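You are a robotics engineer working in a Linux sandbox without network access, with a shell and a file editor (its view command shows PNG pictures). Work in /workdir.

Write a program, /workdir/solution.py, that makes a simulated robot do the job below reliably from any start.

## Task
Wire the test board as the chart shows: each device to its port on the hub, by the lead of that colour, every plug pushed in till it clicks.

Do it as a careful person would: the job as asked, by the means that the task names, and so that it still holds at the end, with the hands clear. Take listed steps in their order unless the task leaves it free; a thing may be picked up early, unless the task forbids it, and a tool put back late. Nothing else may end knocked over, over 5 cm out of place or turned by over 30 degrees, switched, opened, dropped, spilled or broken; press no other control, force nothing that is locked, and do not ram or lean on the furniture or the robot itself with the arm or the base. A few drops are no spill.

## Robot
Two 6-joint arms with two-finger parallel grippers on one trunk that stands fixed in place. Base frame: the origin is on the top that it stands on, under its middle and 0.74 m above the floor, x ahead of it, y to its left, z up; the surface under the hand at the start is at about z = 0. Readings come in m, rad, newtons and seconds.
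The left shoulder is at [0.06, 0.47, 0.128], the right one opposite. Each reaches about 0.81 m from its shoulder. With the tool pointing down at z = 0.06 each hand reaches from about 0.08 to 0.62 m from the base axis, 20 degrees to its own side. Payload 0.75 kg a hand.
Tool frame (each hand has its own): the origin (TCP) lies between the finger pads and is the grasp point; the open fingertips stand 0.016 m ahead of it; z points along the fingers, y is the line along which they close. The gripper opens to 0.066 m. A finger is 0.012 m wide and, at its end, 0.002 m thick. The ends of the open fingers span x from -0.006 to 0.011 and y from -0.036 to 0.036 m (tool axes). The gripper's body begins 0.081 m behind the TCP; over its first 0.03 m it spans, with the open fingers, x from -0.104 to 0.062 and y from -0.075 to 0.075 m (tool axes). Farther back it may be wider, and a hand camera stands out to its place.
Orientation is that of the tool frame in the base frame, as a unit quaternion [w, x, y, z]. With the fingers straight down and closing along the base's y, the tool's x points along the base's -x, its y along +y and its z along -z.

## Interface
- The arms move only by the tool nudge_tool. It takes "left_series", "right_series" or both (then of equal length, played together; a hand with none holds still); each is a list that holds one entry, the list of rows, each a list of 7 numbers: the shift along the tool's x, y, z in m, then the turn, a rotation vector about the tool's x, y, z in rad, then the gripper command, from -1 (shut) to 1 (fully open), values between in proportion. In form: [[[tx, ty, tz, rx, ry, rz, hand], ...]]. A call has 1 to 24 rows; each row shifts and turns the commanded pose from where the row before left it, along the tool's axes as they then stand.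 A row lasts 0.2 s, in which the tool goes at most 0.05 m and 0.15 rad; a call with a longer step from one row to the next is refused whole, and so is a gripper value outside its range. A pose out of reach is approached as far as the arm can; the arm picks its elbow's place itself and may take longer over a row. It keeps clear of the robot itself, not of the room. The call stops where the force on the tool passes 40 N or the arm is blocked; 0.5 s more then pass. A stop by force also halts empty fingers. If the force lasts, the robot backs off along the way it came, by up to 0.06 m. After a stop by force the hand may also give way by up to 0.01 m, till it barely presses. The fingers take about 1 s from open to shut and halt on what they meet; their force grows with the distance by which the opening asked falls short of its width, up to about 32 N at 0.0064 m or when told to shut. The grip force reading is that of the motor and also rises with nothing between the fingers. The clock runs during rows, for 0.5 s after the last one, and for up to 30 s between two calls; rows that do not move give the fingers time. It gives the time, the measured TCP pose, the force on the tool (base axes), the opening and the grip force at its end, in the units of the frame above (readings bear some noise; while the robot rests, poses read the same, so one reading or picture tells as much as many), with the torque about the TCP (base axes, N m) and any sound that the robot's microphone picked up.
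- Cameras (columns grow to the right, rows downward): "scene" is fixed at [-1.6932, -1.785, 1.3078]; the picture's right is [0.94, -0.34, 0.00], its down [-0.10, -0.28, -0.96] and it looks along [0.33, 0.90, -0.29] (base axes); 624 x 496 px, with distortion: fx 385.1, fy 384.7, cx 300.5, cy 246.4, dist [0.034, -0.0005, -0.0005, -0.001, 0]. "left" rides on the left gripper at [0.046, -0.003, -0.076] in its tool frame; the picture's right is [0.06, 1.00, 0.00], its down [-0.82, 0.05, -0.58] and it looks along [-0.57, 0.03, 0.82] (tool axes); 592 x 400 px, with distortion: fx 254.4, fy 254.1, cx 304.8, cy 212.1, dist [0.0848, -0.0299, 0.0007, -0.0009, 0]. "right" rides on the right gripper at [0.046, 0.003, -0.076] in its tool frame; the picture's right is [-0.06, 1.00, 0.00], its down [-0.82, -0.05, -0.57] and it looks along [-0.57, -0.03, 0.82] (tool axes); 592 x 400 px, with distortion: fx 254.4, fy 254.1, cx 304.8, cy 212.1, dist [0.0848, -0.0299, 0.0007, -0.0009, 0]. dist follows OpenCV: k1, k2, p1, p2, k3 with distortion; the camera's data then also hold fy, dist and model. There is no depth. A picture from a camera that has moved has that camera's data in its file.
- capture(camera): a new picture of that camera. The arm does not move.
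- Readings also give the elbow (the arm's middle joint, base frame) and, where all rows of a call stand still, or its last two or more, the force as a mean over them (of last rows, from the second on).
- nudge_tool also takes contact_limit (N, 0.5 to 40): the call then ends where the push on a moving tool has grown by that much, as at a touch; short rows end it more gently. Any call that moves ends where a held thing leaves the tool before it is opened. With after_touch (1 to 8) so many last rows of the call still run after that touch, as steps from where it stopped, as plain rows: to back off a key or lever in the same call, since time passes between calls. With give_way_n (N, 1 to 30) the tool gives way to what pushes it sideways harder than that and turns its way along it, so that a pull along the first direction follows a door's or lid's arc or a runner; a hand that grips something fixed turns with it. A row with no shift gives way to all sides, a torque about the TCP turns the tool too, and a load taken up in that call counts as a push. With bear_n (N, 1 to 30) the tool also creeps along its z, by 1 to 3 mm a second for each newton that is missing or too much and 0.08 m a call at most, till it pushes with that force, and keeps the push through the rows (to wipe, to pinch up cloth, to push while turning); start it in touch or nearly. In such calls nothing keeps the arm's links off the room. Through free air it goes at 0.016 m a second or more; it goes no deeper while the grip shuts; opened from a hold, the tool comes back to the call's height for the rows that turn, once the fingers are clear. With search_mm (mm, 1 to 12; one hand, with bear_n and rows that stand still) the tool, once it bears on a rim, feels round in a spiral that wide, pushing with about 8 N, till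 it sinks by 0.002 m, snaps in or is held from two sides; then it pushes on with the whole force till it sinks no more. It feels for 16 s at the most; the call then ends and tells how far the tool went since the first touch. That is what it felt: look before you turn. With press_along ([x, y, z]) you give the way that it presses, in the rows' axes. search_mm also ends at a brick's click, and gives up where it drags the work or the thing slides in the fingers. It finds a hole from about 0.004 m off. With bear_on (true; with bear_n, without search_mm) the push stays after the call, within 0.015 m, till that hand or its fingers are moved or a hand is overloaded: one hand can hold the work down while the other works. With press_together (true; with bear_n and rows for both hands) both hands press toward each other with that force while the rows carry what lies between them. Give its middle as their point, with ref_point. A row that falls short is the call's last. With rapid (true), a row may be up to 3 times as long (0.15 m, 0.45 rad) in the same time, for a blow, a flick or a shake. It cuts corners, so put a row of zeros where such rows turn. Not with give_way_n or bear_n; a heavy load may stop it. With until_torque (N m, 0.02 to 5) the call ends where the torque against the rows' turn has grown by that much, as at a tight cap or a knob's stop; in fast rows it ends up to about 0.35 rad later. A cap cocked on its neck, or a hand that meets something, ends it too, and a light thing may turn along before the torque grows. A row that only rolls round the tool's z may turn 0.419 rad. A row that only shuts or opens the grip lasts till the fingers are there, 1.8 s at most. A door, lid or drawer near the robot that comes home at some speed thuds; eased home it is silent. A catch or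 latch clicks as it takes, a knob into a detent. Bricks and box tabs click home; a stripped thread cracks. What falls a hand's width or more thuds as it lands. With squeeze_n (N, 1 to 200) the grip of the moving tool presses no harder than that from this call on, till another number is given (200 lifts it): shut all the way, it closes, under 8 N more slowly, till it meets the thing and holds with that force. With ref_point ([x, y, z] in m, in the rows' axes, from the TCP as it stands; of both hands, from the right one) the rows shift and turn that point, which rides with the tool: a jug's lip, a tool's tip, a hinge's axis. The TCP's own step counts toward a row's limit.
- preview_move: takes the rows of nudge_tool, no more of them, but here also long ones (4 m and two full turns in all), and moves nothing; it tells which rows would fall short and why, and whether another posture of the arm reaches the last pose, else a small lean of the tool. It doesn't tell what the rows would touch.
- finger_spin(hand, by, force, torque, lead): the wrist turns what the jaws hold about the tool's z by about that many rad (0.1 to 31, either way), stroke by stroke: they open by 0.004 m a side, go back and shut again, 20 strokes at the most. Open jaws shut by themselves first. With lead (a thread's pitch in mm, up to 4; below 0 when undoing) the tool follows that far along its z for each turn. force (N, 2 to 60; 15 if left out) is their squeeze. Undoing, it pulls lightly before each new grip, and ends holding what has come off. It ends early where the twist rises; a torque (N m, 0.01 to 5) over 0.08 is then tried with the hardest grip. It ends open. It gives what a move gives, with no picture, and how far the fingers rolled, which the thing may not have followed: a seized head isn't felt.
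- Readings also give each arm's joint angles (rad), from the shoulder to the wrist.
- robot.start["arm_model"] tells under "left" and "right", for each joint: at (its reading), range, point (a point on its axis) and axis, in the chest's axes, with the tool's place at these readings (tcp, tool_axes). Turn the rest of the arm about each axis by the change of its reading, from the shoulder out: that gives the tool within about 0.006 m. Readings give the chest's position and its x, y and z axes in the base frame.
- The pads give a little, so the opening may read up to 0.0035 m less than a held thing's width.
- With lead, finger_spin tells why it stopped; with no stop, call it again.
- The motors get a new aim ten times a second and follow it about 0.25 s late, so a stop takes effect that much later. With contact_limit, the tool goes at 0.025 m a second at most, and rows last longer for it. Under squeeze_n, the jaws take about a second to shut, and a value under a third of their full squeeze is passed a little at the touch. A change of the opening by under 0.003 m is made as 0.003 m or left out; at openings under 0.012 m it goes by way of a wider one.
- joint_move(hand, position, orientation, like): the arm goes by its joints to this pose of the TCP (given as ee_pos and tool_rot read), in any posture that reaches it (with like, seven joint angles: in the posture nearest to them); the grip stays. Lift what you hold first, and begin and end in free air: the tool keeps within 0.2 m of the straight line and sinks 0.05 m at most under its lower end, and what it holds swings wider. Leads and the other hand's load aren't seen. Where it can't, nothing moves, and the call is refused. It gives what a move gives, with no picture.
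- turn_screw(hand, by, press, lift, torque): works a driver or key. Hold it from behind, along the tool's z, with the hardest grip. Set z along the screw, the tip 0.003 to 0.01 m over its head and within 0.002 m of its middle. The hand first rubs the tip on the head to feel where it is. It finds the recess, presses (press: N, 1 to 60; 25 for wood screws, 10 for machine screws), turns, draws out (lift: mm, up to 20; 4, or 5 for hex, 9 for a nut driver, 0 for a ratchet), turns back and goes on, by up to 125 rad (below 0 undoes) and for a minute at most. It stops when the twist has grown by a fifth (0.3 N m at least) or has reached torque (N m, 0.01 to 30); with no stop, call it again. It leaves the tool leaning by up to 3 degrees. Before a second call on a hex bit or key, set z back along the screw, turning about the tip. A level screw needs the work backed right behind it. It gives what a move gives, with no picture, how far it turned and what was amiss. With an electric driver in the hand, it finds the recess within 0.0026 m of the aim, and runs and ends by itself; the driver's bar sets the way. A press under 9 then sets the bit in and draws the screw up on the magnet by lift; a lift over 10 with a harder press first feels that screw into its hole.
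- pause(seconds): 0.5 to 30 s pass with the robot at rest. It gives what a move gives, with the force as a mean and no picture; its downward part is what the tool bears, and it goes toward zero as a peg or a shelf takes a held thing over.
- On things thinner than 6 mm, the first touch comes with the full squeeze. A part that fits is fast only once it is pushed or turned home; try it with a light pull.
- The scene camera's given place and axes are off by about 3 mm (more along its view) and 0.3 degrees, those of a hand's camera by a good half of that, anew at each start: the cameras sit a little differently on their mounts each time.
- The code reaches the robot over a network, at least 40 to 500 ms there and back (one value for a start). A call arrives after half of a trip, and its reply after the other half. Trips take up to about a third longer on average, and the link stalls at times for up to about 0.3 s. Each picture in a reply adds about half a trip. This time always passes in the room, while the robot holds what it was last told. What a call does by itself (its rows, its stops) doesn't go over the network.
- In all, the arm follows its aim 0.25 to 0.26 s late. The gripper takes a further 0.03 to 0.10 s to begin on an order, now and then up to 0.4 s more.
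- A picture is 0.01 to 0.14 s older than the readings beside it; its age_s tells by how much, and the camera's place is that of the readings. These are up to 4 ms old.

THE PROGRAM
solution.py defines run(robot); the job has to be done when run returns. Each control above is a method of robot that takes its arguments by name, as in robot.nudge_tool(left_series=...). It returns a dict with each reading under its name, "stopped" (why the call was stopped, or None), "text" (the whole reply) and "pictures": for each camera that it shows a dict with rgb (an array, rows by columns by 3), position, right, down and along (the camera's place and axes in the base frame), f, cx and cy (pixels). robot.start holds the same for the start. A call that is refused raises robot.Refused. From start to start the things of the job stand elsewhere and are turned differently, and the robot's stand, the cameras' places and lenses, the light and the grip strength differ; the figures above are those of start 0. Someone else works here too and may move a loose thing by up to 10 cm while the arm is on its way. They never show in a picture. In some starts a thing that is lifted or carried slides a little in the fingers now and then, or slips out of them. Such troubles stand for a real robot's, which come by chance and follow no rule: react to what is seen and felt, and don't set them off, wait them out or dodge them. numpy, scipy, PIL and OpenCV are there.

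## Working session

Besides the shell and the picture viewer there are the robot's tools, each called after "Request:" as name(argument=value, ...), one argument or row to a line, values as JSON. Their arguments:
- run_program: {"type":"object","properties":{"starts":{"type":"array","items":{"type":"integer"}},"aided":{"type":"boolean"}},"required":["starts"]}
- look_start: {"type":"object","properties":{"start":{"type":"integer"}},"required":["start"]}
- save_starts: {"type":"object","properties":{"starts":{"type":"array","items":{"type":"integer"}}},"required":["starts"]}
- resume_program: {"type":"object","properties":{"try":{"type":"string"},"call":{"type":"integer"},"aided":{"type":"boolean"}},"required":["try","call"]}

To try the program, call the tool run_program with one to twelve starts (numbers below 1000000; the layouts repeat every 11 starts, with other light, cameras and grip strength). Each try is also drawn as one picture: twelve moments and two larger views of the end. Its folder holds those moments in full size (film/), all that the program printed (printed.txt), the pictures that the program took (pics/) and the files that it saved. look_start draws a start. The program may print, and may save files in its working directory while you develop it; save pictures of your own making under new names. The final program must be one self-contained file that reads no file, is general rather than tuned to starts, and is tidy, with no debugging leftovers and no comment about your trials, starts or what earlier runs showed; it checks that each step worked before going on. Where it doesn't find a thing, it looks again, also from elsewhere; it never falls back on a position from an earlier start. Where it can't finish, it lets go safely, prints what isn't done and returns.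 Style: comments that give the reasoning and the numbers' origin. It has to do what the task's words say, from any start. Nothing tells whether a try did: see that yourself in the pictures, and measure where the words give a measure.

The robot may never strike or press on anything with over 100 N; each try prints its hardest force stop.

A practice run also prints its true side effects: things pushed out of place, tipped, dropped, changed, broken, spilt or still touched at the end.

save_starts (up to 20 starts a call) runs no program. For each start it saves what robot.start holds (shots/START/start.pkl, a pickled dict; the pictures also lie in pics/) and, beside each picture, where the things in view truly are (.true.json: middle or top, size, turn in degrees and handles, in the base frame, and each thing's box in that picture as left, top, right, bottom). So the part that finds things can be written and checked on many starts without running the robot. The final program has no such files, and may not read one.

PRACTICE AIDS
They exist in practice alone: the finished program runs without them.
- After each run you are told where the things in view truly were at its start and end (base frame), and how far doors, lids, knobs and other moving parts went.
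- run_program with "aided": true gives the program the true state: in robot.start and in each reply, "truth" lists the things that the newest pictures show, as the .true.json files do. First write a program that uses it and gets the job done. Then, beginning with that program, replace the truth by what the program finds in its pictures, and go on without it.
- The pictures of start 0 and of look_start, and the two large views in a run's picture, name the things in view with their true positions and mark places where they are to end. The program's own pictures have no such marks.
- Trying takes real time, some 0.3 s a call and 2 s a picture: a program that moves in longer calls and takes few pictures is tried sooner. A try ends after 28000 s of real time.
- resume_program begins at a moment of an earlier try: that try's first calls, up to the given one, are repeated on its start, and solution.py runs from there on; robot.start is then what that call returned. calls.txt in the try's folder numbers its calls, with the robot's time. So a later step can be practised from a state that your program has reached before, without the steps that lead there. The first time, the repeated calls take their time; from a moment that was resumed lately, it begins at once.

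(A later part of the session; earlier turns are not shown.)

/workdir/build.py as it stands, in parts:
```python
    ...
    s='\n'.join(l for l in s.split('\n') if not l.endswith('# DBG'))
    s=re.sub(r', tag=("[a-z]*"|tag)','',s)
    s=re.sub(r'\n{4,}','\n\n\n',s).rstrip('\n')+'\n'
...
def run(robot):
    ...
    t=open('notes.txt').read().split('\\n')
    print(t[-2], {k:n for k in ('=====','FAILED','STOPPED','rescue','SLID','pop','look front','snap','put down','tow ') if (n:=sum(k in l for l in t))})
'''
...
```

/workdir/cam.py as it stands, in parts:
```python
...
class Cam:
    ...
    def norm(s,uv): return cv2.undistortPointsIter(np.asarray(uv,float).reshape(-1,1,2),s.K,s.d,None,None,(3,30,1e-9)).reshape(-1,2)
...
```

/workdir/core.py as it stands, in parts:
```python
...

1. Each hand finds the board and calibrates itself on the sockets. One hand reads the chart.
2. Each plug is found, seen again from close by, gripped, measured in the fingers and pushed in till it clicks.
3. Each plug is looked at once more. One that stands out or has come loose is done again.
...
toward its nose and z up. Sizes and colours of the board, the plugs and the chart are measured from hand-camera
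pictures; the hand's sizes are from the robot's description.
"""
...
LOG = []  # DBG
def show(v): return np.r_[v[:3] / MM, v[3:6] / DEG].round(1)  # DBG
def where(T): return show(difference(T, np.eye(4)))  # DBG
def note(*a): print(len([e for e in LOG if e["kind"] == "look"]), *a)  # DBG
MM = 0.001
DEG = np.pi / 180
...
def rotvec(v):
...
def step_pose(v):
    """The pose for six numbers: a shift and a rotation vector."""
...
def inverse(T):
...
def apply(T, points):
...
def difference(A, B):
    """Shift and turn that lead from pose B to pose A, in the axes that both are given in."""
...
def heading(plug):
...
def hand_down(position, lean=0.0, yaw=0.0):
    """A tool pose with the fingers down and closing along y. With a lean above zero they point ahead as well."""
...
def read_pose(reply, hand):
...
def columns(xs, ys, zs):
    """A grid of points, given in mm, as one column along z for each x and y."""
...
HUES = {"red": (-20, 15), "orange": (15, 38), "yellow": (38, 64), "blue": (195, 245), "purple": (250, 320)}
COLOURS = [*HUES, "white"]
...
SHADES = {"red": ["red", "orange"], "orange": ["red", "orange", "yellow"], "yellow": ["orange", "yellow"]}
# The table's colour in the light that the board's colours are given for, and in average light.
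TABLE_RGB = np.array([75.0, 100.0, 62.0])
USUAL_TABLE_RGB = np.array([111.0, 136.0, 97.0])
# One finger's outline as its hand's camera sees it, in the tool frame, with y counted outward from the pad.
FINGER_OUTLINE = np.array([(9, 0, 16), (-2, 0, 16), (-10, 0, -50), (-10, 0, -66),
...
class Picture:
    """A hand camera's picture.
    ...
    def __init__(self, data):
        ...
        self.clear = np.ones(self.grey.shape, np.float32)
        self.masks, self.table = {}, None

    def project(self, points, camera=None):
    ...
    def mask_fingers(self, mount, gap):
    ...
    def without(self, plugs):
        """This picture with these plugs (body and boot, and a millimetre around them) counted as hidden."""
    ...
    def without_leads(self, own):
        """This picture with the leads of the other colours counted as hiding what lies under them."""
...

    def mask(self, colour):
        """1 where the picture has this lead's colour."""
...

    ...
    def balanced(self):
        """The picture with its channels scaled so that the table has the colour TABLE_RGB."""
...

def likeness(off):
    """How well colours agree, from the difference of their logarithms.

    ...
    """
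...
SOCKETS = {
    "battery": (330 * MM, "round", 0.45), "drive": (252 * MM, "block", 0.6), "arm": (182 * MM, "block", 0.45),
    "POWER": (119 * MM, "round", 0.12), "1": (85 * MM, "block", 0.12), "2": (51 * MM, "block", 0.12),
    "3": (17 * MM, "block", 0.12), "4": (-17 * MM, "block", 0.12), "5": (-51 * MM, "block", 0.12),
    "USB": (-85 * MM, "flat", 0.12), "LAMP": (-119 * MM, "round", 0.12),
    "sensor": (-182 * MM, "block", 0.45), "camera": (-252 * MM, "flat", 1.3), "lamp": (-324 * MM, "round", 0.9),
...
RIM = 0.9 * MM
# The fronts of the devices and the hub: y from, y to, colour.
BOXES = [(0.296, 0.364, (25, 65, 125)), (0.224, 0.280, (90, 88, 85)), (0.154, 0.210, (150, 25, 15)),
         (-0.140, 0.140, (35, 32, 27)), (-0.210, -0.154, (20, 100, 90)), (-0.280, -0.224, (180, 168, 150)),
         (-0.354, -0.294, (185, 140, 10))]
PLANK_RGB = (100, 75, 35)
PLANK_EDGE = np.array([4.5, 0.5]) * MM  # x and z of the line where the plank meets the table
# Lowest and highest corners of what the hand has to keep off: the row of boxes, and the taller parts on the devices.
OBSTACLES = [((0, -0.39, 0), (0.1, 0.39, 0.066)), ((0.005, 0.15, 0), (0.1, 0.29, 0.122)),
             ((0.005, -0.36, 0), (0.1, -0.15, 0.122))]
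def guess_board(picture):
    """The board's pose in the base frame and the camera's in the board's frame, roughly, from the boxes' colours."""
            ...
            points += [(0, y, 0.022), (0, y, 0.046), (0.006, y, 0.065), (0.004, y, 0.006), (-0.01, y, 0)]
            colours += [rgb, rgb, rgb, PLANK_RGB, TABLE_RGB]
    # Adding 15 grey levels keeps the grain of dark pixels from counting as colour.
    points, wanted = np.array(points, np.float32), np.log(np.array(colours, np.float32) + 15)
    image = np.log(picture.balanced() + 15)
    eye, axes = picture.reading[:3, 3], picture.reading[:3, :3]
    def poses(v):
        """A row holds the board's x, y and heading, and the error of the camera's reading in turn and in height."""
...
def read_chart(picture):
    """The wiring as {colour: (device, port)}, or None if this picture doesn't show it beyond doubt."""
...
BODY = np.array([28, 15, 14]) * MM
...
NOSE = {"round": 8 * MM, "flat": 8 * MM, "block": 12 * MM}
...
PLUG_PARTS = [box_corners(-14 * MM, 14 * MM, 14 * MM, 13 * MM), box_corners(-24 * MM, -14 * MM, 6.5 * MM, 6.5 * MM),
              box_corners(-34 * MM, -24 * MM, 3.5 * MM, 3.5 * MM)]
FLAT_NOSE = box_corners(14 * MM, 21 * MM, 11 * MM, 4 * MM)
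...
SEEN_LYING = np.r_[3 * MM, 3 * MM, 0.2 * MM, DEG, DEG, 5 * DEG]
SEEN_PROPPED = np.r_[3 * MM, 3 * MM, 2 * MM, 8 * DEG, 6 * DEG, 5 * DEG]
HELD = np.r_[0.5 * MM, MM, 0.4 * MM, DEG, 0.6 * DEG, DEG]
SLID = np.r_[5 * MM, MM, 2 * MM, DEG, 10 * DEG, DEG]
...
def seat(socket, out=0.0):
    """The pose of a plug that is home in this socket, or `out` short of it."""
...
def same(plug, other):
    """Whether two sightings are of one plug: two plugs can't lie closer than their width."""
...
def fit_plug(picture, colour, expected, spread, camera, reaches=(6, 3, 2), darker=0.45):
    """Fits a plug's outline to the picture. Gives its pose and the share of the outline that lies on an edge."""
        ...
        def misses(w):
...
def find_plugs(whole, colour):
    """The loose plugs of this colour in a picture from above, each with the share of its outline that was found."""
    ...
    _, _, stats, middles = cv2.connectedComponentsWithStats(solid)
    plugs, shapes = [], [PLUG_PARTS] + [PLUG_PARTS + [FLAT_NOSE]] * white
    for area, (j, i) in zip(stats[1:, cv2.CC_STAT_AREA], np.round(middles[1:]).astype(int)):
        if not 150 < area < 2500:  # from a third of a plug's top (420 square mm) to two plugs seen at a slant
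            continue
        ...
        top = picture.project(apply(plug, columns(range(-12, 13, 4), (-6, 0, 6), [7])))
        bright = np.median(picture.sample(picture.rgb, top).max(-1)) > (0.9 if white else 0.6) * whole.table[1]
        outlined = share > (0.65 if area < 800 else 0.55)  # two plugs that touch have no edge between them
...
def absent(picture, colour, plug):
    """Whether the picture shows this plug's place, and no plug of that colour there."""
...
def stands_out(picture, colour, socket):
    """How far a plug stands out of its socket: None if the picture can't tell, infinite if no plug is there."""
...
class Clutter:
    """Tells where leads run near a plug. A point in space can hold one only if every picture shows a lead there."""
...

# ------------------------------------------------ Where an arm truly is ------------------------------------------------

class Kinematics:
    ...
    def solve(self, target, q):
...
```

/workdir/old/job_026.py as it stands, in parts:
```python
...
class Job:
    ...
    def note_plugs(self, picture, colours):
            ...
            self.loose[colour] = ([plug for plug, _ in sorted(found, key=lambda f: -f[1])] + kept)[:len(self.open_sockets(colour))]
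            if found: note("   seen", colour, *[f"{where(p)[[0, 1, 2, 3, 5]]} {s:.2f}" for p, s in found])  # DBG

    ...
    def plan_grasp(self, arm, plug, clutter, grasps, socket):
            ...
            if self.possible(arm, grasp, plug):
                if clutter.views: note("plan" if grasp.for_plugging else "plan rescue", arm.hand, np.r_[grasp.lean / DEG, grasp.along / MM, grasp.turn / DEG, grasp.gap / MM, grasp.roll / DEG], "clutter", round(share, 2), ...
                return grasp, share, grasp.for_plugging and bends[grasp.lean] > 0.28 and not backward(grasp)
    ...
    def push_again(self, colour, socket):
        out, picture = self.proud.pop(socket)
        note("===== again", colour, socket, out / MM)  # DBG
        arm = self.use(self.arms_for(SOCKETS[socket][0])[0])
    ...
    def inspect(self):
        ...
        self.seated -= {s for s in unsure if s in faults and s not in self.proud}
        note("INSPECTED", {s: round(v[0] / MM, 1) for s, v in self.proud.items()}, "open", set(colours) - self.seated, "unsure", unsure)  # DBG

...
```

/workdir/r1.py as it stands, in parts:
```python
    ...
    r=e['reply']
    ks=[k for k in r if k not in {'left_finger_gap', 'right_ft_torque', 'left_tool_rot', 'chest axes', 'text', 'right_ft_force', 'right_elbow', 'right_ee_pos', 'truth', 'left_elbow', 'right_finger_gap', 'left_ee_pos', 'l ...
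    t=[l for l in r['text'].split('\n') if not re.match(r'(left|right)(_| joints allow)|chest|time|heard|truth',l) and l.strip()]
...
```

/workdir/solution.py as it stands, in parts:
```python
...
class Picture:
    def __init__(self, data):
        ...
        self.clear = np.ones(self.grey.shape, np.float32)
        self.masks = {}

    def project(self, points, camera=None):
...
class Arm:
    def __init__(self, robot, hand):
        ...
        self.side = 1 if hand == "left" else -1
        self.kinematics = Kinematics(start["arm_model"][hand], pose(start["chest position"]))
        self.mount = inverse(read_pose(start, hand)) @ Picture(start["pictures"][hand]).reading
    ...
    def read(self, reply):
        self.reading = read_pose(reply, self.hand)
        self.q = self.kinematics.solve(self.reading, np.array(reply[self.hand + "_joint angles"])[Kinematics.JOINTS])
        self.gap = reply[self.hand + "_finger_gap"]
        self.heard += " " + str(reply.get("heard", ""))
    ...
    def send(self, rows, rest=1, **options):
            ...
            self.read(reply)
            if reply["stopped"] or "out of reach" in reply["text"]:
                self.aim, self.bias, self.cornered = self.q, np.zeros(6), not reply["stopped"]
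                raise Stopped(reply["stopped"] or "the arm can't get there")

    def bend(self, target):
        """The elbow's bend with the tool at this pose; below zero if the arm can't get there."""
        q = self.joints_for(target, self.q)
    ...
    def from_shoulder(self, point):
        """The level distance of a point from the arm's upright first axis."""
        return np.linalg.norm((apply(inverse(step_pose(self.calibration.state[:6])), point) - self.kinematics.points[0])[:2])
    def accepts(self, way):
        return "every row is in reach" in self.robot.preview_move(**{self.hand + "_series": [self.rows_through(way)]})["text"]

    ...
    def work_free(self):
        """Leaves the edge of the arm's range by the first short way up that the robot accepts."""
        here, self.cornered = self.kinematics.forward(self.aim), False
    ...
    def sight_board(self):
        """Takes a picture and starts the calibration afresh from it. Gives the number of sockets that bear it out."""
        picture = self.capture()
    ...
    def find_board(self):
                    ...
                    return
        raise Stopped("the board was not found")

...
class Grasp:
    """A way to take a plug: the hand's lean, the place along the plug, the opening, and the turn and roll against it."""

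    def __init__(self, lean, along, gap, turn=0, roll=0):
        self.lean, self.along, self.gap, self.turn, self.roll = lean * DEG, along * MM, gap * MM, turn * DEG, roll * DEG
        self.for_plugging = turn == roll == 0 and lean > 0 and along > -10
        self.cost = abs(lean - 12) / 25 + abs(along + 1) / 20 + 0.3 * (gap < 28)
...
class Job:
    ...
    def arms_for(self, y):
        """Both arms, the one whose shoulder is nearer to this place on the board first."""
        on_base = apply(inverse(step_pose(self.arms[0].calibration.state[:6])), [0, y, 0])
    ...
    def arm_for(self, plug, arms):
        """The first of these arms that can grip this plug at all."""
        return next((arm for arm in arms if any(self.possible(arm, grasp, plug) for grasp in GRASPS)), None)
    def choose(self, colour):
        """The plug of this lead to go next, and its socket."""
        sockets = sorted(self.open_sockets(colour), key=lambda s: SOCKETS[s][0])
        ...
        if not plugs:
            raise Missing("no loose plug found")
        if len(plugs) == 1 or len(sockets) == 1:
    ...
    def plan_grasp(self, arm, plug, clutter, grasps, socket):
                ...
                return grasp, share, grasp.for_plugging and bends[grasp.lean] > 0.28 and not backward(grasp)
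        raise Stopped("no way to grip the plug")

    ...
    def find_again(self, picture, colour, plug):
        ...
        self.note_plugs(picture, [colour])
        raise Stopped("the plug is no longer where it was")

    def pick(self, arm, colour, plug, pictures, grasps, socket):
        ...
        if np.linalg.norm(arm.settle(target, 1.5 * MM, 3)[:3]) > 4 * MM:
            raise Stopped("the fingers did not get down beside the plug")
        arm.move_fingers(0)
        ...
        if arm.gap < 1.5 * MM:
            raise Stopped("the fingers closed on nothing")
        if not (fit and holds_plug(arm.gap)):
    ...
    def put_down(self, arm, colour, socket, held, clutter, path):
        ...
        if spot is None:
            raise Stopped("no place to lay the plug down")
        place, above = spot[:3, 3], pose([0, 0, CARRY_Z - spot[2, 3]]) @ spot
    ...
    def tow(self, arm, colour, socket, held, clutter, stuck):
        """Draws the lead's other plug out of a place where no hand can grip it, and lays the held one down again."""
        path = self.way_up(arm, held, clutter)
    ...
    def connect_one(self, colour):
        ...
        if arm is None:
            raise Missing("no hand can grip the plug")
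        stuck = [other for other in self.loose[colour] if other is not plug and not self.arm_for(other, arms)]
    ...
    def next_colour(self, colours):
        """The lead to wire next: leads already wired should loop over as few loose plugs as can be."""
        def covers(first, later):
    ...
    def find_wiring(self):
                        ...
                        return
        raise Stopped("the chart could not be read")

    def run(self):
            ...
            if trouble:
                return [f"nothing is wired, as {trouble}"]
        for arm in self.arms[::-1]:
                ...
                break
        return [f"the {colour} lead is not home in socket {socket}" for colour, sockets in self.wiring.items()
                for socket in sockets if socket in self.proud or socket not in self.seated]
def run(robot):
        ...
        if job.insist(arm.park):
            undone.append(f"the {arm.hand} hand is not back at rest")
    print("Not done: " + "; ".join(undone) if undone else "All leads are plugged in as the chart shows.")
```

```bash
cd /workdir && python - <<'E'
s=open('core.py').read()
def rep(a,b,n=1):
    global s
    assert s.count(a)==n,(a,s.count(a))
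    s=s.replace(a,b)
rep('''# The table's colour in the light that the board's colours are given for, and in average light.
TABLE_RGB = np.array([75.0, 100.0, 62.0])
USUAL_TABLE_RGB = np.array([111.0, 136.0, 97.0])
''','''TABLE_RGB = np.array([111.0, 136.0, 97.0])  # seen from above in average light
''')
rep('''        self.masks, self.table = {}, None
''','''        self.masks = {}
''')
a=s.index('    def mask(self, colour):'); b=s.index('def likeness')
s=s[:a]+'''    def table_colour(self):
        """The green table is in every picture, so it serves as the measure of the light and of the camera's cast."""
        rgb = cv2.GaussianBlur(self.rgb, (0, 0), 0.6)
        hue, saturation, value = np.moveaxis(cv2.cvtColor(rgb, cv2.COLOR_RGB2HSV), -1, 0)
        table = (hue > 70) & (hue < 140) & (saturation > 0.14) & (value > 40) & (self.clear > 0)
        return np.median(rgb[table], axis=0) if table.sum() > 500 else TABLE_RGB

    def mask(self, colour):
        """1 where the picture has this lead's colour."""
        if not self.masks:
            self.masks.update({name: mask.astype(np.float32) for name, mask in self.sort_colours().items()})
        return self.masks[colour]

    def sort_colours(self):
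        rgb, green = cv2.GaussianBlur(self.rgb, (0, 0), 0.6), self.table_colour()
        hue, saturation, value = np.moveaxis(cv2.cvtColor(rgb, cv2.COLOR_RGB2HSV), -1, 0)
        # Where the red channel is burnt out, warm colours grow pale and drift toward yellow by up to 10 degrees.
        glare = value > 245
        hue = hue - glare * np.interp(saturation, [0.4, 0.6], [10, 0])
        # White is pale and bright, redder than a gleam on the table, and less red than the wooden plank.
        pale = saturation < np.where(glare, 0.26, 0.33)
        redder = rgb[..., 0] / (rgb[..., 1] + 1) > 1.13 * green[0] / green[1]
        masks = {"white": pale & (value > 0.6 * green[1]) & redder & (rgb[..., 0] < 1.22 * rgb[..., 1])}
        for colour, (low, high) in HUES.items():
            # Warm light dulls blue and purple and gives grey things a warm hue, hence the two thresholds.
            strong = saturation > np.where(glare, 0.26, 0.3 if low > 180 else 0.45)
            masks[colour] = ((hue - low) % 360 < high - low) & strong & (value > 0.2 * green[1])
        return masks


'''+s[b:]
rep('''# The fronts of the devices and the hub: y from, y to, colour.
''','''# The fronts of the devices and the hub: y from, y to, colour. The colours hold where the table has MAT_RGB.
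''')
rep('''PLANK_RGB = (100, 75, 35)
''','''PLANK_RGB, MAT_RGB = (100, 75, 35), (75, 100, 62)
''')
rep("[rgb, rgb, rgb, PLANK_RGB, TABLE_RGB]","[rgb, rgb, rgb, PLANK_RGB, MAT_RGB]")
rep("image = np.log(picture.balanced() + 15)","image = np.log(picture.rgb * MAT_RGB / picture.table_colour() + 15).astype(np.float32)")
rep('''    plugs, shapes = [], [PLUG_PARTS] + [PLUG_PARTS + [FLAT_NOSE]] * white
''','''    plugs, shapes = [], [PLUG_PARTS] + [PLUG_PARTS + [FLAT_NOSE]] * white
    dimmest = (0.9 if white else 0.6) * whole.table_colour()[1]
''')
rep("> (0.9 if white else 0.6) * whole.table[1]","> dimmest")
rep("# ------------------------------------------------ Where an arm truly is ------------------------------------------------","# ----------------------------------------------- Where an arm truly is -----------------------------------------------")
open('core.py','w').write(s)
E
cat > job.py <<'E'
from core import *  # DBG

# --------------------------------------------------- Moving an arm ---------------------------------------------------

# Each joint's stiffness in N m/rad (its torque against the angle by which it trails its aim), and the angle that its
# friction leaves it short.
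STIFFNESS = np.array([70.0, 200.0, 240.0, 60.0, 100.0, 60.0])
PLAY = np.array([4, 7, 7, 2, 2, 3]) * 1e-3
# If the tool trails its aim by much more than this, the robot takes the arm for blocked and stops.
LONGEST_LAG, LARGEST_TWIST = 0.064, 6.5 * DEG
# Angles of the elbow's bend: nearly straight, where it can't be steered well, and far enough from that to push well.
LEAST_BEND, EASY_BEND = 0.25, 0.8
OPEN = 0.066  # the fingers' full opening
TRAVEL_Z = 0.11  # at this height of the TCP the fingertips pass over all leads and the 66 mm high boxes
HOVER = 0.068  # from this far back the camera sees a lying plug between the fingers, which are still above the leads


class Stopped(Exception):
    """A step ended early: the arm met something, what it held has left the fingers, or a check failed."""


class Missing(Stopped):
    """A plug is nowhere to be seen, or out of reach."""


class Arm:
    """One arm with its camera. Its targets are true tool poses in the board's frame, unless said otherwise."""

    def __init__(self, robot, hand):
        self.robot, self.hand, start = robot, hand, robot.start
        self.side = 1 if hand == "left" else -1
        self.kinematics = Kinematics(start["arm_model"][hand], pose(start["chest position"]))
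        self.mount = inverse(read_pose(start, hand)) @ Picture(start["pictures"][hand]).reading
        self.calibration = Calibration(self.kinematics, self.mount)
        self.grip, self.heard = 1.0, ""
        self.bias = np.zeros(6)  # added to every aim of the joints, against their sag
        self.parked = self.cornered = False
        self.read(start)
        self.aim = self.q  # the joint angles that were last commanded

    def read(self, reply):
        # The pose is given more finely than the joint angles, so these only serve to start from.
        angles = np.array(reply[self.hand + "_joint angles"])[Kinematics.JOINTS]
        self.q = self.kinematics.solve(read_pose(reply, self.hand), angles)
        self.gap = reply[self.hand + "_finger_gap"]
        self.heard += " " + str(reply.get("heard", ""))
        self.force = np.array(reply[self.hand + "_ft_force"])  # DBG

    @property
    def tool(self):
        return self.calibration.tool(self.q)

    @property
    def shut(self):
        return self.grip < -0.9

    def unwound(self, q):
        """An empty hand may turn the long way round to keep its wrist in range. A held lead would be twisted."""
        return q if self.shut else np.r_[q[:5], (q[5] + np.pi) % (2 * np.pi) - np.pi]

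    def joints_for(self, target, q):
        return self.unwound(self.calibration.joints_for(target, q))

    def rows_through(self, poses):
        return [[*difference(inverse(a) @ b, np.eye(4)).tolist(), self.grip] for a, b in zip(poses, poses[1:])]

    def rows_to(self, aim, speed):
        """Rows for a straight move from the last aim to these joint angles, which become the new aim."""
        if abs(aim[5] - self.aim[5]) > 2.5:  # near half a turn, the shorter way might be the wrong one for the wrist
            return self.rows_to((aim + self.aim) / 2, speed) + self.rows_to(aim, speed)
        begin, self.aim = self.kinematics.forward(self.aim), aim
        change = difference(self.kinematics.forward(aim), begin)
        # Easing in and out makes the longest row 1.57 times the mean one, still within the 0.05 m and 0.15 rad allowed.
        count = int(max(np.linalg.norm(change[:3]) / 0.03, np.linalg.norm(change[3:]) / 0.09) / speed) + 1
        shares = (1 - np.cos(np.pi * np.arange(count + 1) / count)) / 2
        way = [pose(begin[:3, 3] + s * change[:3], rotvec(s * change[3:]) @ begin[:3, :3]) for s in shares]
        return self.rows_through(way)

    def send(self, rows, rest=1, **options):
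        """Plays the rows, 24 to a call, and then some still ones for the soft arm to come to rest."""
        rows, self.parked = rows + [[0.0] * 6 + [self.grip]] * rest, False
        for first in range(0, len(rows), 24):
            try:
                reply = self.robot.nudge_tool(**{self.hand + "_series": [rows[first:first + 24]]}, **options)
            except self.robot.Refused as refusal:
                self.aim = self.q
                raise Stopped(str(refusal))
            self.read(reply)
            LOG.append(dict(kind="move", hand=self.hand, command=self.kinematics.forward(self.aim), tool=self.tool, reply={k: v for k, v in reply.items() if k != "pictures"}))  # DBG
            if "heard" in reply: note("HEARD", reply["heard"])  # DBG
            if reply["stopped"] or "out of reach" in reply["text"]:
                note("STOPPED", reply["stopped"], where(self.tool)[:3])  # DBG
                # After a stop the robot's commanded pose is the measured one.
                self.aim, self.bias, self.cornered = self.q, np.zeros(6), not reply["stopped"]
                raise Stopped(reply["stopped"] or "the arm can't get there")

    def bend(self, target):
        """The elbow's bend with the tool at this pose; below zero if the arm can't get there."""
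        q = self.joints_for(target, self.q)
        low, high = self.kinematics.range.T
        error = difference(self.calibration.tool(q), target)
        return q[2] if np.abs(error).max() < MM and np.all((q > low + 0.03) & (q < high - 0.03)) else -1.0

    def from_shoulder(self, point):
        """The level distance of a point from the arm's upright first axis."""
        return np.linalg.norm((self.calibration.to_base(point) - self.kinematics.points[0])[:2])

    def accepts(self, way):
        """Asks the robot whether it can go through these poses of its own frame."""
        reply = self.robot.preview_move(**{self.hand + "_series": [self.rows_through(way)]})
        return "every row is in reach" in reply["text"]

    def reaches(self, target):
        """Whether the arm gets to this pose without coming too near the trunk or its own shoulder."""
        if self.bend(target) < LEAST_BEND:
            return False
        q = self.joints_for(target, self.q)
        aim = self.kinematics.forward(q)
        # By preview_move, a low hand meets the trunk when its rear is within 0.065 m of the base axis. On the far
        # side the forearm has to pass the trunk too. The true arm may be 0.025 m nearer than it reads.
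        rear = apply(aim, [0, 0, -0.15])
        if aim[2, 3] < 0.13 and np.hypot(rear[0], max(self.side * rear[1], 0)) < 0.09:
            return False
        # Near the shoulder much depends on how the hand is turned. Between the distances that are always and never
        # free, the robot is asked, for a way in from outside and with some millimetres to spare.
        inward = (self.kinematics.points[0] - apply(aim, [0, 0, -0.06])) * [1, 1, 0]
        distance = np.linalg.norm(inward)
        if distance > 0.215 or distance < (0.15 if aim[2, 3] < 0.05 else 0.1):
            return distance > 0.215
        way = [self.kinematics.forward(self.aim)]
        if abs(q[5] - self.aim[5]) > 2.5:
            way.append(self.kinematics.forward((self.aim + q) / 2))
        way.append(pose(-0.1 * inward / distance + [0, 0, 0.15]) @ aim)
        way.append(pose(5 * MM * inward / distance - [0, 0, 3 * MM]) @ aim)
        return self.accepts(way)

    def can_visit(self, target):
        """Whether the hand can also come and go along its fingers."""
        return self.reaches(target) and self.reaches(target @ pose([0, 0, -HOVER]))

    def give(self, target):
        """The angles by which the joints give way for a newton along each of the board's axes, and the hardest push.

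        Aiming the joints that much farther makes the soft arm push straight. Aiming the tool farther along x would
        not, as the arm is much softer in some directions than in others.
        """
        tool, J = self.kinematics.forward(self.joints_for(target, self.q) + self.calibration.state[6:12], True)
        forces = target[:3, :3] @ tool[:3, :3].T
        angles = np.c_[forces, np.cross(tool[:3, 2] * 13 * MM, forces)] @ J / STIFFNESS  # the plug is 13 mm ahead
        shift, twist = np.split(J @ angles[0], 2)
        return angles, min(LONGEST_LAG / np.linalg.norm(shift), LARGEST_TWIST / np.linalg.norm(twist))

    def go(self, *targets, speed=0.9, extra=0.0, learn=False, **options):
        """Goes through these poses, with `extra` added to the joints' aim. Gives the error that is left at the end."""
        rows, before, q = [], self.q, self.q
        for target in targets:
            goal = self.joints_for(target, q)
            aim = goal + self.bias + extra + PLAY * np.clip((goal - q) / 0.003, -1, 1)  # on in the way that it turns
            rows, q = rows + self.rows_to(aim, speed), goal
        self.send(rows, **options)
        # More than 0.012 rad short is a touch, not sag. A joint that friction held tells nothing of its sag.
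        self.short, self.stuck = np.clip(q - self.q, -0.012, 0.012), np.abs(self.q - before) < 0.001
        if learn:
            self.bias += 0.5 * self.short * ~self.stuck
        error = difference(self.tool, targets[-1])
        if np.abs(error[:3]).max() > 0.01: note("   off", show(error), self.force, "at", where(targets[-1])[:3])  # DBG
        return error

    def go_roughly(self, target):
        """Goes to a pose of the robot's own frame."""
        self.send(self.rows_to(self.unwound(self.kinematics.solve(target, self.q)), 0.9))

    def settle(self, target, tolerance, moves, axes=(0, 1, 2)):
        """Corrects till the error along these axes is within the tolerance. Joints that stick are urged on."""
        urge = np.zeros(6)
        for _ in range(moves):
            error = self.go(target, speed=0.3, extra=urge, learn=True)
            if np.linalg.norm(error[list(axes)]) < tolerance and np.linalg.norm(error[:3]) < 3 * MM:
                break
            urge = (urge + 0.6 * self.short) * self.stuck
        note("   settled", _, show(error), self.force)  # DBG
        return error

    def set_opening(self, gap):
        """The fingers go to this opening during the next move."""
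        self.grip = float(np.clip(2 * gap / OPEN - 1, -1, 1))

    def move_fingers(self, gap):
        self.set_opening(gap)
        self.send([], rest=2)

    def travel(self, target):
        """Goes up and comes down along the fingers, so that they don't sweep through the leads."""
        here, path = self.tool, []
        level = max(TRAVEL_Z, min(here[2, 3], target[2, 3]))
        if here[2, 3] < level - 5 * MM:
            path.append(here @ pose([0, 0, -(level - here[2, 3]) / abs(here[2, 2])]))
        if target[2, 3] < level - 5 * MM:
            path.append(target @ pose([0, 0, -(level - target[2, 3]) / abs(target[2, 2])]))
        return self.go(*path, target)

    def work_free(self):
        """Leaves the edge of the arm's range by the first short way up that the robot accepts."""
        here, self.cornered = self.kinematics.forward(self.aim), False
        for x, y, z in ((0.02, 0, 0.09), (0, 0, 0.09), (0, 0.05, 0.06), (0, -0.05, 0.06), (-0.05, 0, 0.05)):
            if self.accepts([here, pose([x, y, z]) @ here]):
                return self.go_roughly(pose([x, y, z]) @ here)

    def park(self):
        """Goes up and out to its own side, clear of the work and of the other arm."""
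        if not self.parked:
            if self.tool[2, 3] < TRAVEL_Z:
                self.travel(self.tool @ pose([0, 0, -0.09]))
            self.go_roughly(hand_down([0.24, 0.36 * self.side, 0.25]))
            self.parked = True

    def capture(self):
        reply = self.robot.capture(camera=self.hand)
        picture = Picture(reply["pictures"][self.hand])
        picture.mask_fingers(self.mount, self.gap)
        self.q = self.kinematics.solve(picture.reading @ inverse(self.mount), self.q)
        picture.pose = self.calibration.camera(self.q)
        LOG.append(dict(kind="look", hand=self.hand, tag="", pic=reply["pictures"][self.hand], q=self.q, gap=self.gap, pose=picture.pose, tool=self.tool, truth=reply.get("truth")))  # DBG
        return picture

    def sight_board(self):
        """Takes a picture and starts the calibration afresh from it. Gives the number of sockets that bear it out."""
        picture = self.capture()
        board, camera = guess_board(picture)
        self.calibration.reset(board)
        sockets = self.calibration.update(picture, self.q, guess=camera)
        note("board", self.hand, len(sockets), where(board))  # DBG
        return len(sockets)

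    def find_board(self):
        """Looks ahead from one place after another, all higher than the board, and then confirms it from close by."""
        for x, y, z, lean in ((0.19, 0.16, 0.2, 28), (0.2, 0.12, 0.22, 16), (0.28, 0.16, 0.2, 38),
                              (0.15, 0.2, 0.25, 26), (0.36, 0.12, 0.22, 30)):
            self.go_roughly(hand_down([x, y * self.side, z], lean * DEG))
            if self.sight_board() >= 5:  # as many sockets of three shapes don't line up by chance
                self.go(hand_down([-0.11, 0.14 * self.side, 0.14], 40 * DEG))
                if self.sight_board() >= 6:
                    return
        raise Stopped("the board was not found")


# --------------------------------------------------- Ways to grip ---------------------------------------------------

def hand_points(gap):
    """Points on the tapering fingers, on the front of the gripper's body and on the camera, in the tool frame."""
    finger = [(x, side * (gap / 2 + y), z) for side in (-1, 1) for z in np.arange(-40, 17, 4) * MM
              for x in np.linspace(-6 * MM + (z - 16 * MM) * 0.06, 10 * MM - (z - 16 * MM) * 0.2, 4)
              for y in np.linspace(0, 2 * MM - (z - 16 * MM) * 0.34, 3)]
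    body = [(x, y, -81 * MM) for x in np.linspace(-0.104, 0.062, 9) for y in np.linspace(-0.075, 0.075, 9)]
    camera = [(x, y, -60 * MM) for x in (0.03, 0.066) for y in (-0.022, 0, 0.022)]
    return np.array(finger + body + camera)


def finger_columns(gap):
    """The space that the fingers and the gap between them pass through on their way down, in the tool frame."""
    half = gap / 2 / MM + 2
    return columns(np.arange(-8, 13, 2.5), np.linspace(-half, half, 15), np.arange(16, -56, -4))


def holds_plug(gap):
    """The pads give, so a plug's 15 mm read as about 14. A wider reading means that it is askew or not alone."""
    return 0.012 < gap < 0.0155


class Grasp:
    """A way to take a plug: the hand's lean, the place along the plug, the opening, and the turn and roll against it.

    A grip serves for plugging in if it holds the body squarely and leans toward the nose, which keeps the gripper off
    the board. The best leans by 12 degrees and holds the middle. All others only fetch a plug out of a tight place.
    """

    def __init__(self, lean, along, gap, turn=0, roll=0):
        self.lean, self.turn, self.roll = lean * DEG, turn * DEG, roll * DEG
        self.along, self.gap = along * MM, gap * MM
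        self.for_plugging = turn == roll == 0 and lean > 0 and along > -10
        self.cost = abs(lean - 12) / 25 + abs(along + 1) / 20 + 0.3 * (gap < 28)
        if not self.for_plugging:
            self.cost += 2 + 2 * abs(np.sin(self.turn)) + 0.5 * (abs(turn) > 90) + abs(roll) / 12

    def like(self, other):
        return (abs(self.lean - other.lean) < 10 * DEG and abs(self.along - other.along) < 5 * MM
                and (self.turn, self.roll) == (other.turn, other.roll))

    def pose(self, plug, raised=0.0):
        """The tool's pose: the fingertips reach 4.5 mm below the plug's middle, but stay 2.5 mm above the table."""
        point = apply(plug, [self.along, 0, 0])
        tip_z = max(point[2] - 4.5 * MM, 2.5 * MM) + raised * (self.along > -10 * MM and not self.roll)
        turned = rotvec([0, 0, heading(plug) + self.turn]) @ rotvec([self.roll, 0, 0])
        hand = pose(rotation=turned) @ hand_down([0, 0, 0], self.lean)
        lowest = apply(hand, [(x * MM, y * self.gap / 2, 16 * MM) for x in (-6, 9) for y in (-1, 1)])[:, 2].min()
        pads = apply(hand, [1.5 * MM, 0, 11 * MM])  # the part of the pads that meets a lying plug
        return pose([point[0] - pads[0], point[1] - pads[1], tip_z - lowest]) @ hand


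# Square on the body, the boot (-19 mm) or the lead, with 3 or 6.5 mm to spare on each side.
GRASPS = [Grasp(lean, along, gap) for lean in (-20, -8, 4, 12, 20, 28, 36)
          for along in (2, -1, -5, -9, -19, -32, -45) for gap in (21, 28)]
# Askew or back to front, where the wrist's range or the shoulder forbids a square grip.
GRASPS += [Grasp(lean, along, 28 if turn == 180 else 38, turn)
           for lean in (-20, -8, 12, 28) for along in (0, -9, -19, -32) for turn in (25, -25, 180, 155, -155)]
# Tilted sideways, away from the shoulder or from a lead above the plug.
GRASPS += [Grasp(lean, along, 24, 0, roll)
           for lean in (-20, -8, 4, 16) for along in (5, -3) for roll in (12, -12, 22, -22)]


# ------------------------------------------------------ The job ------------------------------------------------------

CARRY_Z = 0.075  # a carried plug passes 20 mm above those that are in
CLEAR_X = -0.075  # their boots end at x = -38 mm, and a carried plug's nose is 26 mm ahead of its middle
CRAMPED = 0.23  # nearer than this to a shoulder's axis, the choice of grips shrinks
TOW_LENGTH = 0.40  # a lead is about 0.42 m long, so from this far off it begins to draw its other plug
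# Where to aim, by the number of misses at a socket. If the same aim fails thrice, its error is not by chance.
DITHER = np.array([(0, 0, 0), (0, 0, 0), (0, 0, 0), (0, 0, 1.2), (0, 1.2, 0), (0, -1.2, 0), (0, 0, -1.2)]) * MM


def socket_y(socket):
    return SOCKETS[socket][0]


def nose_length(socket):
    return NOSE[SOCKETS[socket][1]]


class Job:
    """What is known of the work, and the steps that do it. `held` is always a plug's pose in the tool frame."""

    def __init__(self, robot):
        self.arms = [Arm(robot, "left"), Arm(robot, "right")]
        self.wiring = {}  # colour: (device, port)
        self.loose = {colour: [] for colour in COLOURS}  # where plugs were last seen lying
        self.filled, self.seated = set(), set()  # sockets that ever had their plug, and those that have it now
        self.proud, self.pushed = {}, set()  # sockets whose plug stands out; those pushed again without a new click
        self.misses, self.tows = dict.fromkeys(SOCKETS, 0), dict.fromkeys(COLOURS, 0)
        self.used_grasps = []

    def use(self, arm):
        """Only one arm works at a time, so the two can't meet."""
        for other in self.arms:
            if other is not arm:
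                other.park()
        return arm

    def arms_for(self, y):
        """Both arms, the one whose shoulder is nearer to this place on the board first."""
        return self.arms[::1 if self.arms[0].calibration.to_base([0, y, 0])[1] > 0 else -1]

    def open_sockets(self, colour):
        return [socket for socket in self.wiring[colour] if socket not in self.seated]

    # Finding the plugs

    def look(self, arm, held=None, tag=""):
        """Takes a picture and refines the arm's calibration with it."""
        picture = arm.capture()
        before = picture.pose  # DBG
        rest = picture.without([seat(socket) for socket in self.seated] + ([] if held is None else [arm.tool @ held]))
        used = arm.calibration.update(rest, arm.q, self.seated)  # KEEPCALL
        picture.pose = rest.pose
        LOG[-1].update(tag=tag, pose=picture.pose, tool=arm.tool, seated=set(self.seated), used=used, held=held)  # DBG
        if np.abs(difference(picture.pose, before)[:3]).max() > MM or tag == "front": note("   look", tag, used, show(difference(picture.pose, before)))  # DBG
        return picture

    def note_plugs(self, picture, colours):
        """Brings the list of loose plugs up to date. An older sighting stands unless the picture disproves it."""
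        picture = picture.without([seat(socket) for socket in self.seated])
        for colour in filter(self.open_sockets, colours):
            found, count = find_plugs(picture, colour), len(self.open_sockets(colour))
            if len(found) == 1 < count:  # the two plugs of a lead may touch and make one patch
                found += find_plugs(picture.without([found[0][0]]), colour)
            new = [plug for plug, _ in sorted(found, key=lambda pair: -pair[1])]
            kept = [plug for plug in self.loose[colour]
                    if not absent(picture, colour, plug) and not any(same(plug, other) for other in new)]
            self.loose[colour] = (new + kept)[:count]
            if found: note("   seen", colour, *[f"{where(p)[[0, 1, 2, 3, 5]]} {s:.2f}" for p, s in found])  # DBG

    def forget(self, colour, plug):
        self.loose[colour] = [other for other in self.loose[colour] if not same(other, plug)]

    def view(self, arm, x, y, height, tag="view"):
        """A picture of this place from that height, or None if this arm can't take it."""
        targets = []
        for lean in np.array([5, -10, 18, -25, 30, -38]) * DEG:
            # The part of the picture that the open fingers leave free lies 11 degrees off their direction.
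            eye = np.array([x - height * np.tan(lean + 11 * DEG), y, height])
            hand = hand_down([0, 0, 0], lean)
            targets.append(pose(eye - apply(hand, arm.mount[:3, 3])) @ hand)
        targets.sort(key=lambda target: -min(arm.bend(target), EASY_BEND))
        target = next((target for target in targets if target[0, 3] < 0.03 and arm.reaches(target)), None)
        if target is None:
            return None
        self.use(arm).set_opening(OPEN)
        arm.travel(target)
        picture = self.look(arm, tag=tag)
        self.note_plugs(picture, self.wiring)
        return picture

    def survey(self, arm, colours):
        """Looks over the arm's side of the table, from the board backward, till the plugs of these leads are found."""
        for x, y in ((-0.07, 0.1), (-0.07, 0.33), (-0.19, 0.33), (-0.19, 0.1), (-0.31, 0.1), (-0.31, 0.3),
                     (-0.12, 0.48)):
            if any(len(self.loose[colour]) < len(self.open_sockets(colour)) for colour in colours):
                self.view(arm, x, y * arm.side, 0.25)

    def room(self, plug):
        return min(arm.from_shoulder(plug[:3, 3]) for arm in self.arms)

    def arm_for(self, plug, arms):
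        """The first of these arms that can grip this plug at all."""
        return next((arm for arm in arms if any(self.possible(arm, grasp, plug) for grasp in GRASPS)), None)

    def choose(self, colour):
        """The plug of this lead to go next, and its socket."""
        sockets = sorted(self.open_sockets(colour), key=socket_y)
        plugs = sorted(self.loose[colour], key=lambda plug: plug[1, 3])
        if not plugs:
            raise Missing("no loose plug found")
        if len(plugs) == 1 or len(sockets) == 1:
            return min(itertools.product(plugs, sockets), key=lambda pair: abs(pair[0][1, 3] - socket_y(pair[1])))
        # The right plug goes to the right socket, so that the lead doesn't cross itself. The stiff lead takes its
        # other plug along. So the plug with the shorter way outward goes first, unless that way leads inward, toward
        # its fellow; and one near a shoulder goes before it can be shoved out of reach.
        spreads = np.array([plugs[0][1, 3] - socket_y(sockets[0]), socket_y(sockets[1]) - plugs[1][1, 3]])
        first = int(np.argmin(spreads) if spreads.min() > -0.02 else np.argmax(spreads))
        if min(map(self.room, plugs)) < CRAMPED:
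            first = int(np.argmin([self.room(plug) for plug in plugs]))
        if not self.arm_for(plugs[first], self.arms):
            first = 1 - first
        return plugs[first], sockets[first]

    def locate(self, colour):
        """The next plug, its socket and a new picture from right above that plug, which may have been moved."""
        for turn in range(4):
            for arm in self.arms_for(socket_y(self.wiring[colour][0])):
                if turn == 0 or not self.loose[colour]:
                    self.survey(arm, [colour])
            before, socket = self.choose(colour)
            x, y = before[:2, 3]
            arms = self.arms_for(socket_y(socket) if abs(y - socket_y(socket)) < 0.1 else y)  # spares a change of arms
            picture = next(filter(None, (self.view(arm, min(x, -0.04), y, 0.22) for arm in arms)), None)
            if picture and self.loose[colour]:
                plug, socket = self.choose(colour)
                if np.linalg.norm(plug[:3, 3] - before[:3, 3]) < 0.02:
                    return plug, socket, [picture]
        return *self.choose(colour), []

    # Picking up and laying down

    def clearance(self, target, gap, plug):
        """How near the hand comes to the board and the plugs in it, on the last 50 mm of its way to this pose."""
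        middles = [seat(s)[:3, 3] for s in self.seated if np.linalg.norm(seat(s)[:3, 3] - plug[:3, 3]) > 0.015]
        boxes = OBSTACLES + [(middle - [0.024, 0.0075, 0.007], middle + [0.014, 0.0075, 0.007]) for middle in middles]
        points = np.concatenate([apply(target, hand_points(gap) - [0, 0, back]) for back in (0, 0.015, 0.03, 0.05)])
        return min(np.linalg.norm(points - np.clip(points, low, high), axis=1).min() for low, high in boxes)

    def possible(self, arm, grasp, plug):
        target = grasp.pose(plug)
        return self.clearance(target, grasp.gap, plug) > 3 * MM and arm.can_visit(target)

    def plan_grasp(self, arm, plug, clutter, grasps, socket):
        """The best grip, the share of the fingers' way that leads cross, and whether the grip serves for the socket."""
        bends = {lean: arm.bend(Grasp(lean / DEG, 0, 0).pose(seat(socket))) if socket else EASY_BEND
                 for lean in {grasp.lean for grasp in grasps}}

        def backward(grasp):
            """A hand that faces the robot is at the end of its wrist's range."""
            return np.cos(heading(plug) + grasp.turn) < -0.2

        def cost(share, grasp):
            """Having to lay the plug down and grip it anew costs 2, as much as leads across 8 % of the way."""
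            stretch = np.interp(bends[grasp.lean], [LEAST_BEND, 0.3, EASY_BEND], [3.5, 2, 0]) * grasp.for_plugging
            repeats = sum(grasp.like(other) for place, other in self.used_grasps if same(place, plug))
            return 25 * share + grasp.cost + stretch + 3 * backward(grasp) + 2 * repeats

        rated = [(clutter.share(apply(grasp.pose(plug), finger_columns(grasp.gap))), grasp) for grasp in grasps]
        for share, grasp in sorted(rated, key=lambda pair: cost(*pair)):
            if self.possible(arm, grasp, plug):
                if clutter.views: note("plan" if grasp.for_plugging else "plan rescue", arm.hand, np.r_[grasp.lean / DEG, grasp.along / MM, grasp.turn / DEG, grasp.gap / MM, grasp.roll / DEG], "clutter", round(share, 2), "plain", round(rated[[g.cost for g in grasps].index(0)][0], 2), "bend", round(bends[grasp.lean], 2))  # DBG
                return grasp, share, grasp.for_plugging and bends[grasp.lean] > 0.28 and not backward(grasp)
        raise Stopped("no way to grip the plug")

    def find_again(self, picture, colour, plug):
        """The plug's pose in a close picture. If someone has moved it meanwhile, the step begins again."""
        spread = SEEN_PROPPED
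        if plug[2, 3] < 9 * MM and plug[2, 2] > np.cos(4 * DEG):  # near enough to flat on the table
            plug, spread = pose([*plug[:2, 3], BODY[2] / 2], rotvec([0, 0, heading(plug)])), SEEN_LYING
        near, share = fit_plug(picture.without_leads(colour), colour, plug, spread, picture.pose)
        note("   again", show(difference(near, plug)), round(share, 2))  # DBG
        if share > 0.55:
            return near
        self.forget(colour, plug)
        self.note_plugs(picture, [colour])
        raise Stopped("the plug is no longer where it was")

    def pick(self, arm, colour, plug, pictures, grasps, socket):
        """Grips the plug. Gives its pose in the hand, whether the grip serves for the socket, and the leads around."""
        # The close picture is the second one that tells the leads' height, so the grip is planned again after it.
        # A hand that then has to turn looks once more, as its errors change with the posture.
        grasp, _, _ = self.plan_grasp(arm, plug, Clutter(colour, plug, []), grasps, socket)
        for _ in range(2):
            arm.set_opening(grasp.gap)
            arm.travel(grasp.pose(plug) @ pose([0, 0, -HOVER]))
            pictures = pictures + [self.look(arm, tag="hover")]
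            plug = self.find_again(pictures[-1], colour, plug)
            clutter = Clutter(colour, plug, pictures)
            hovered, (grasp, share, fit) = grasp, self.plan_grasp(arm, plug, clutter, grasps, socket)
            if grasp.turn == hovered.turn:
                break
        target = grasp.pose(plug, 3 * MM * (share > 0.02))  # fingertips that stay higher pinch no lead on the table
        self.used_grasps.append((plug, grasp))
        if grasp is not hovered:
            arm.set_opening(grasp.gap)
            arm.go(target @ pose([0, 0, -HOVER]), speed=0.6)
        # The fingers are centred while their tips are still just above the plug.
        arm.settle(target @ pose([0, 0, -0.016]), (grasp.gap - BODY[1]) / 3, 3, axes=(0, 1))
        if np.linalg.norm(arm.settle(target, 1.5 * MM, 3)[:3]) > 4 * MM:
            raise Stopped("the fingers did not get down beside the plug")
        arm.move_fingers(0)
        if 0.0155 < arm.gap and fit:  # a lead beside the plug is caught too: grip again above it
            note("pinched", arm.gap)  # DBG
            arm.move_fingers(grasp.gap)
            arm.settle(grasp.pose(plug, 5 * MM), 1.5 * MM, 3)
            arm.move_fingers(0)
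        held = inverse(arm.tool) @ plug
        note("grip", arm.gap, where(held))  # DBG
        self.forget(colour, plug)
        if arm.gap < 1.5 * MM:
            raise Stopped("the fingers closed on nothing")
        if not (fit and holds_plug(arm.gap)):
            return held, False, clutter
        # The flat pads have centred the plug and turned it parallel to them.
        axis = held[:3, 0] * [1, 0, 1] / np.linalg.norm(held[::2, 0])
        return pose(held[:3, 3] * [1, 0, 1], np.c_[axis, [0, 1, 0], np.cross(axis, [0, 1, 0])]), True, clutter

    def way_up(self, arm, held, clutter):
        """Poses that draw a lying plug back from under any lead or plug, and then lift it."""
        plug = arm.tool @ held

        def above(back):
            space = columns(np.arange(-8, 29, 2.5) - back, np.arange(-8, 9, 2), np.arange(8, 70, 4))
            return clutter.share(apply(plug, space))

        backs = sorted((0, 15, 30, 45, 60), key=lambda back: above(back) + back / 1000)
        back = next(back for back in backs if back == 0 or arm.reaches(plug @ pose([-back * MM, 0, 0]) @ inverse(held)))
        note("   back", back, [round(above(b), 2) for b in (0, 15, 30, 45, 60)])  # DBG
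        x, y, z = apply(plug, [-back * MM, 0, 0])
        path = [(x, y, z + 3 * MM)] if back else []
        path += [(CLEAR_X, y, z + 5 * MM)] if x > CLEAR_X else []
        return [pose(place, plug[:3, :3]) for place in path + [(min(x, CLEAR_X), y, CARRY_Z)]]

    def put_down(self, arm, colour, socket, held, clutter, path):
        """Takes the held plug along this path, and lays it on a free spot, as near as can be facing its socket."""
        plug = path[-1]
        turn = np.clip(-heading(plug), -90 * DEG, 90 * DEG)  # the stiff lead would spring back from more
        ends = [seat(s)[:3, 3] for s in self.wiring[colour] if s in self.seated]
        ends += [other[:3, 3] for other in self.loose[colour]]
        others = [other[:3, 3] for plugs in self.loose.values() for other in plugs]

        def cost(place):
            """Worst are leads in the way of the next grip, and a spread of over 0.2 m, where the lead pulls back."""
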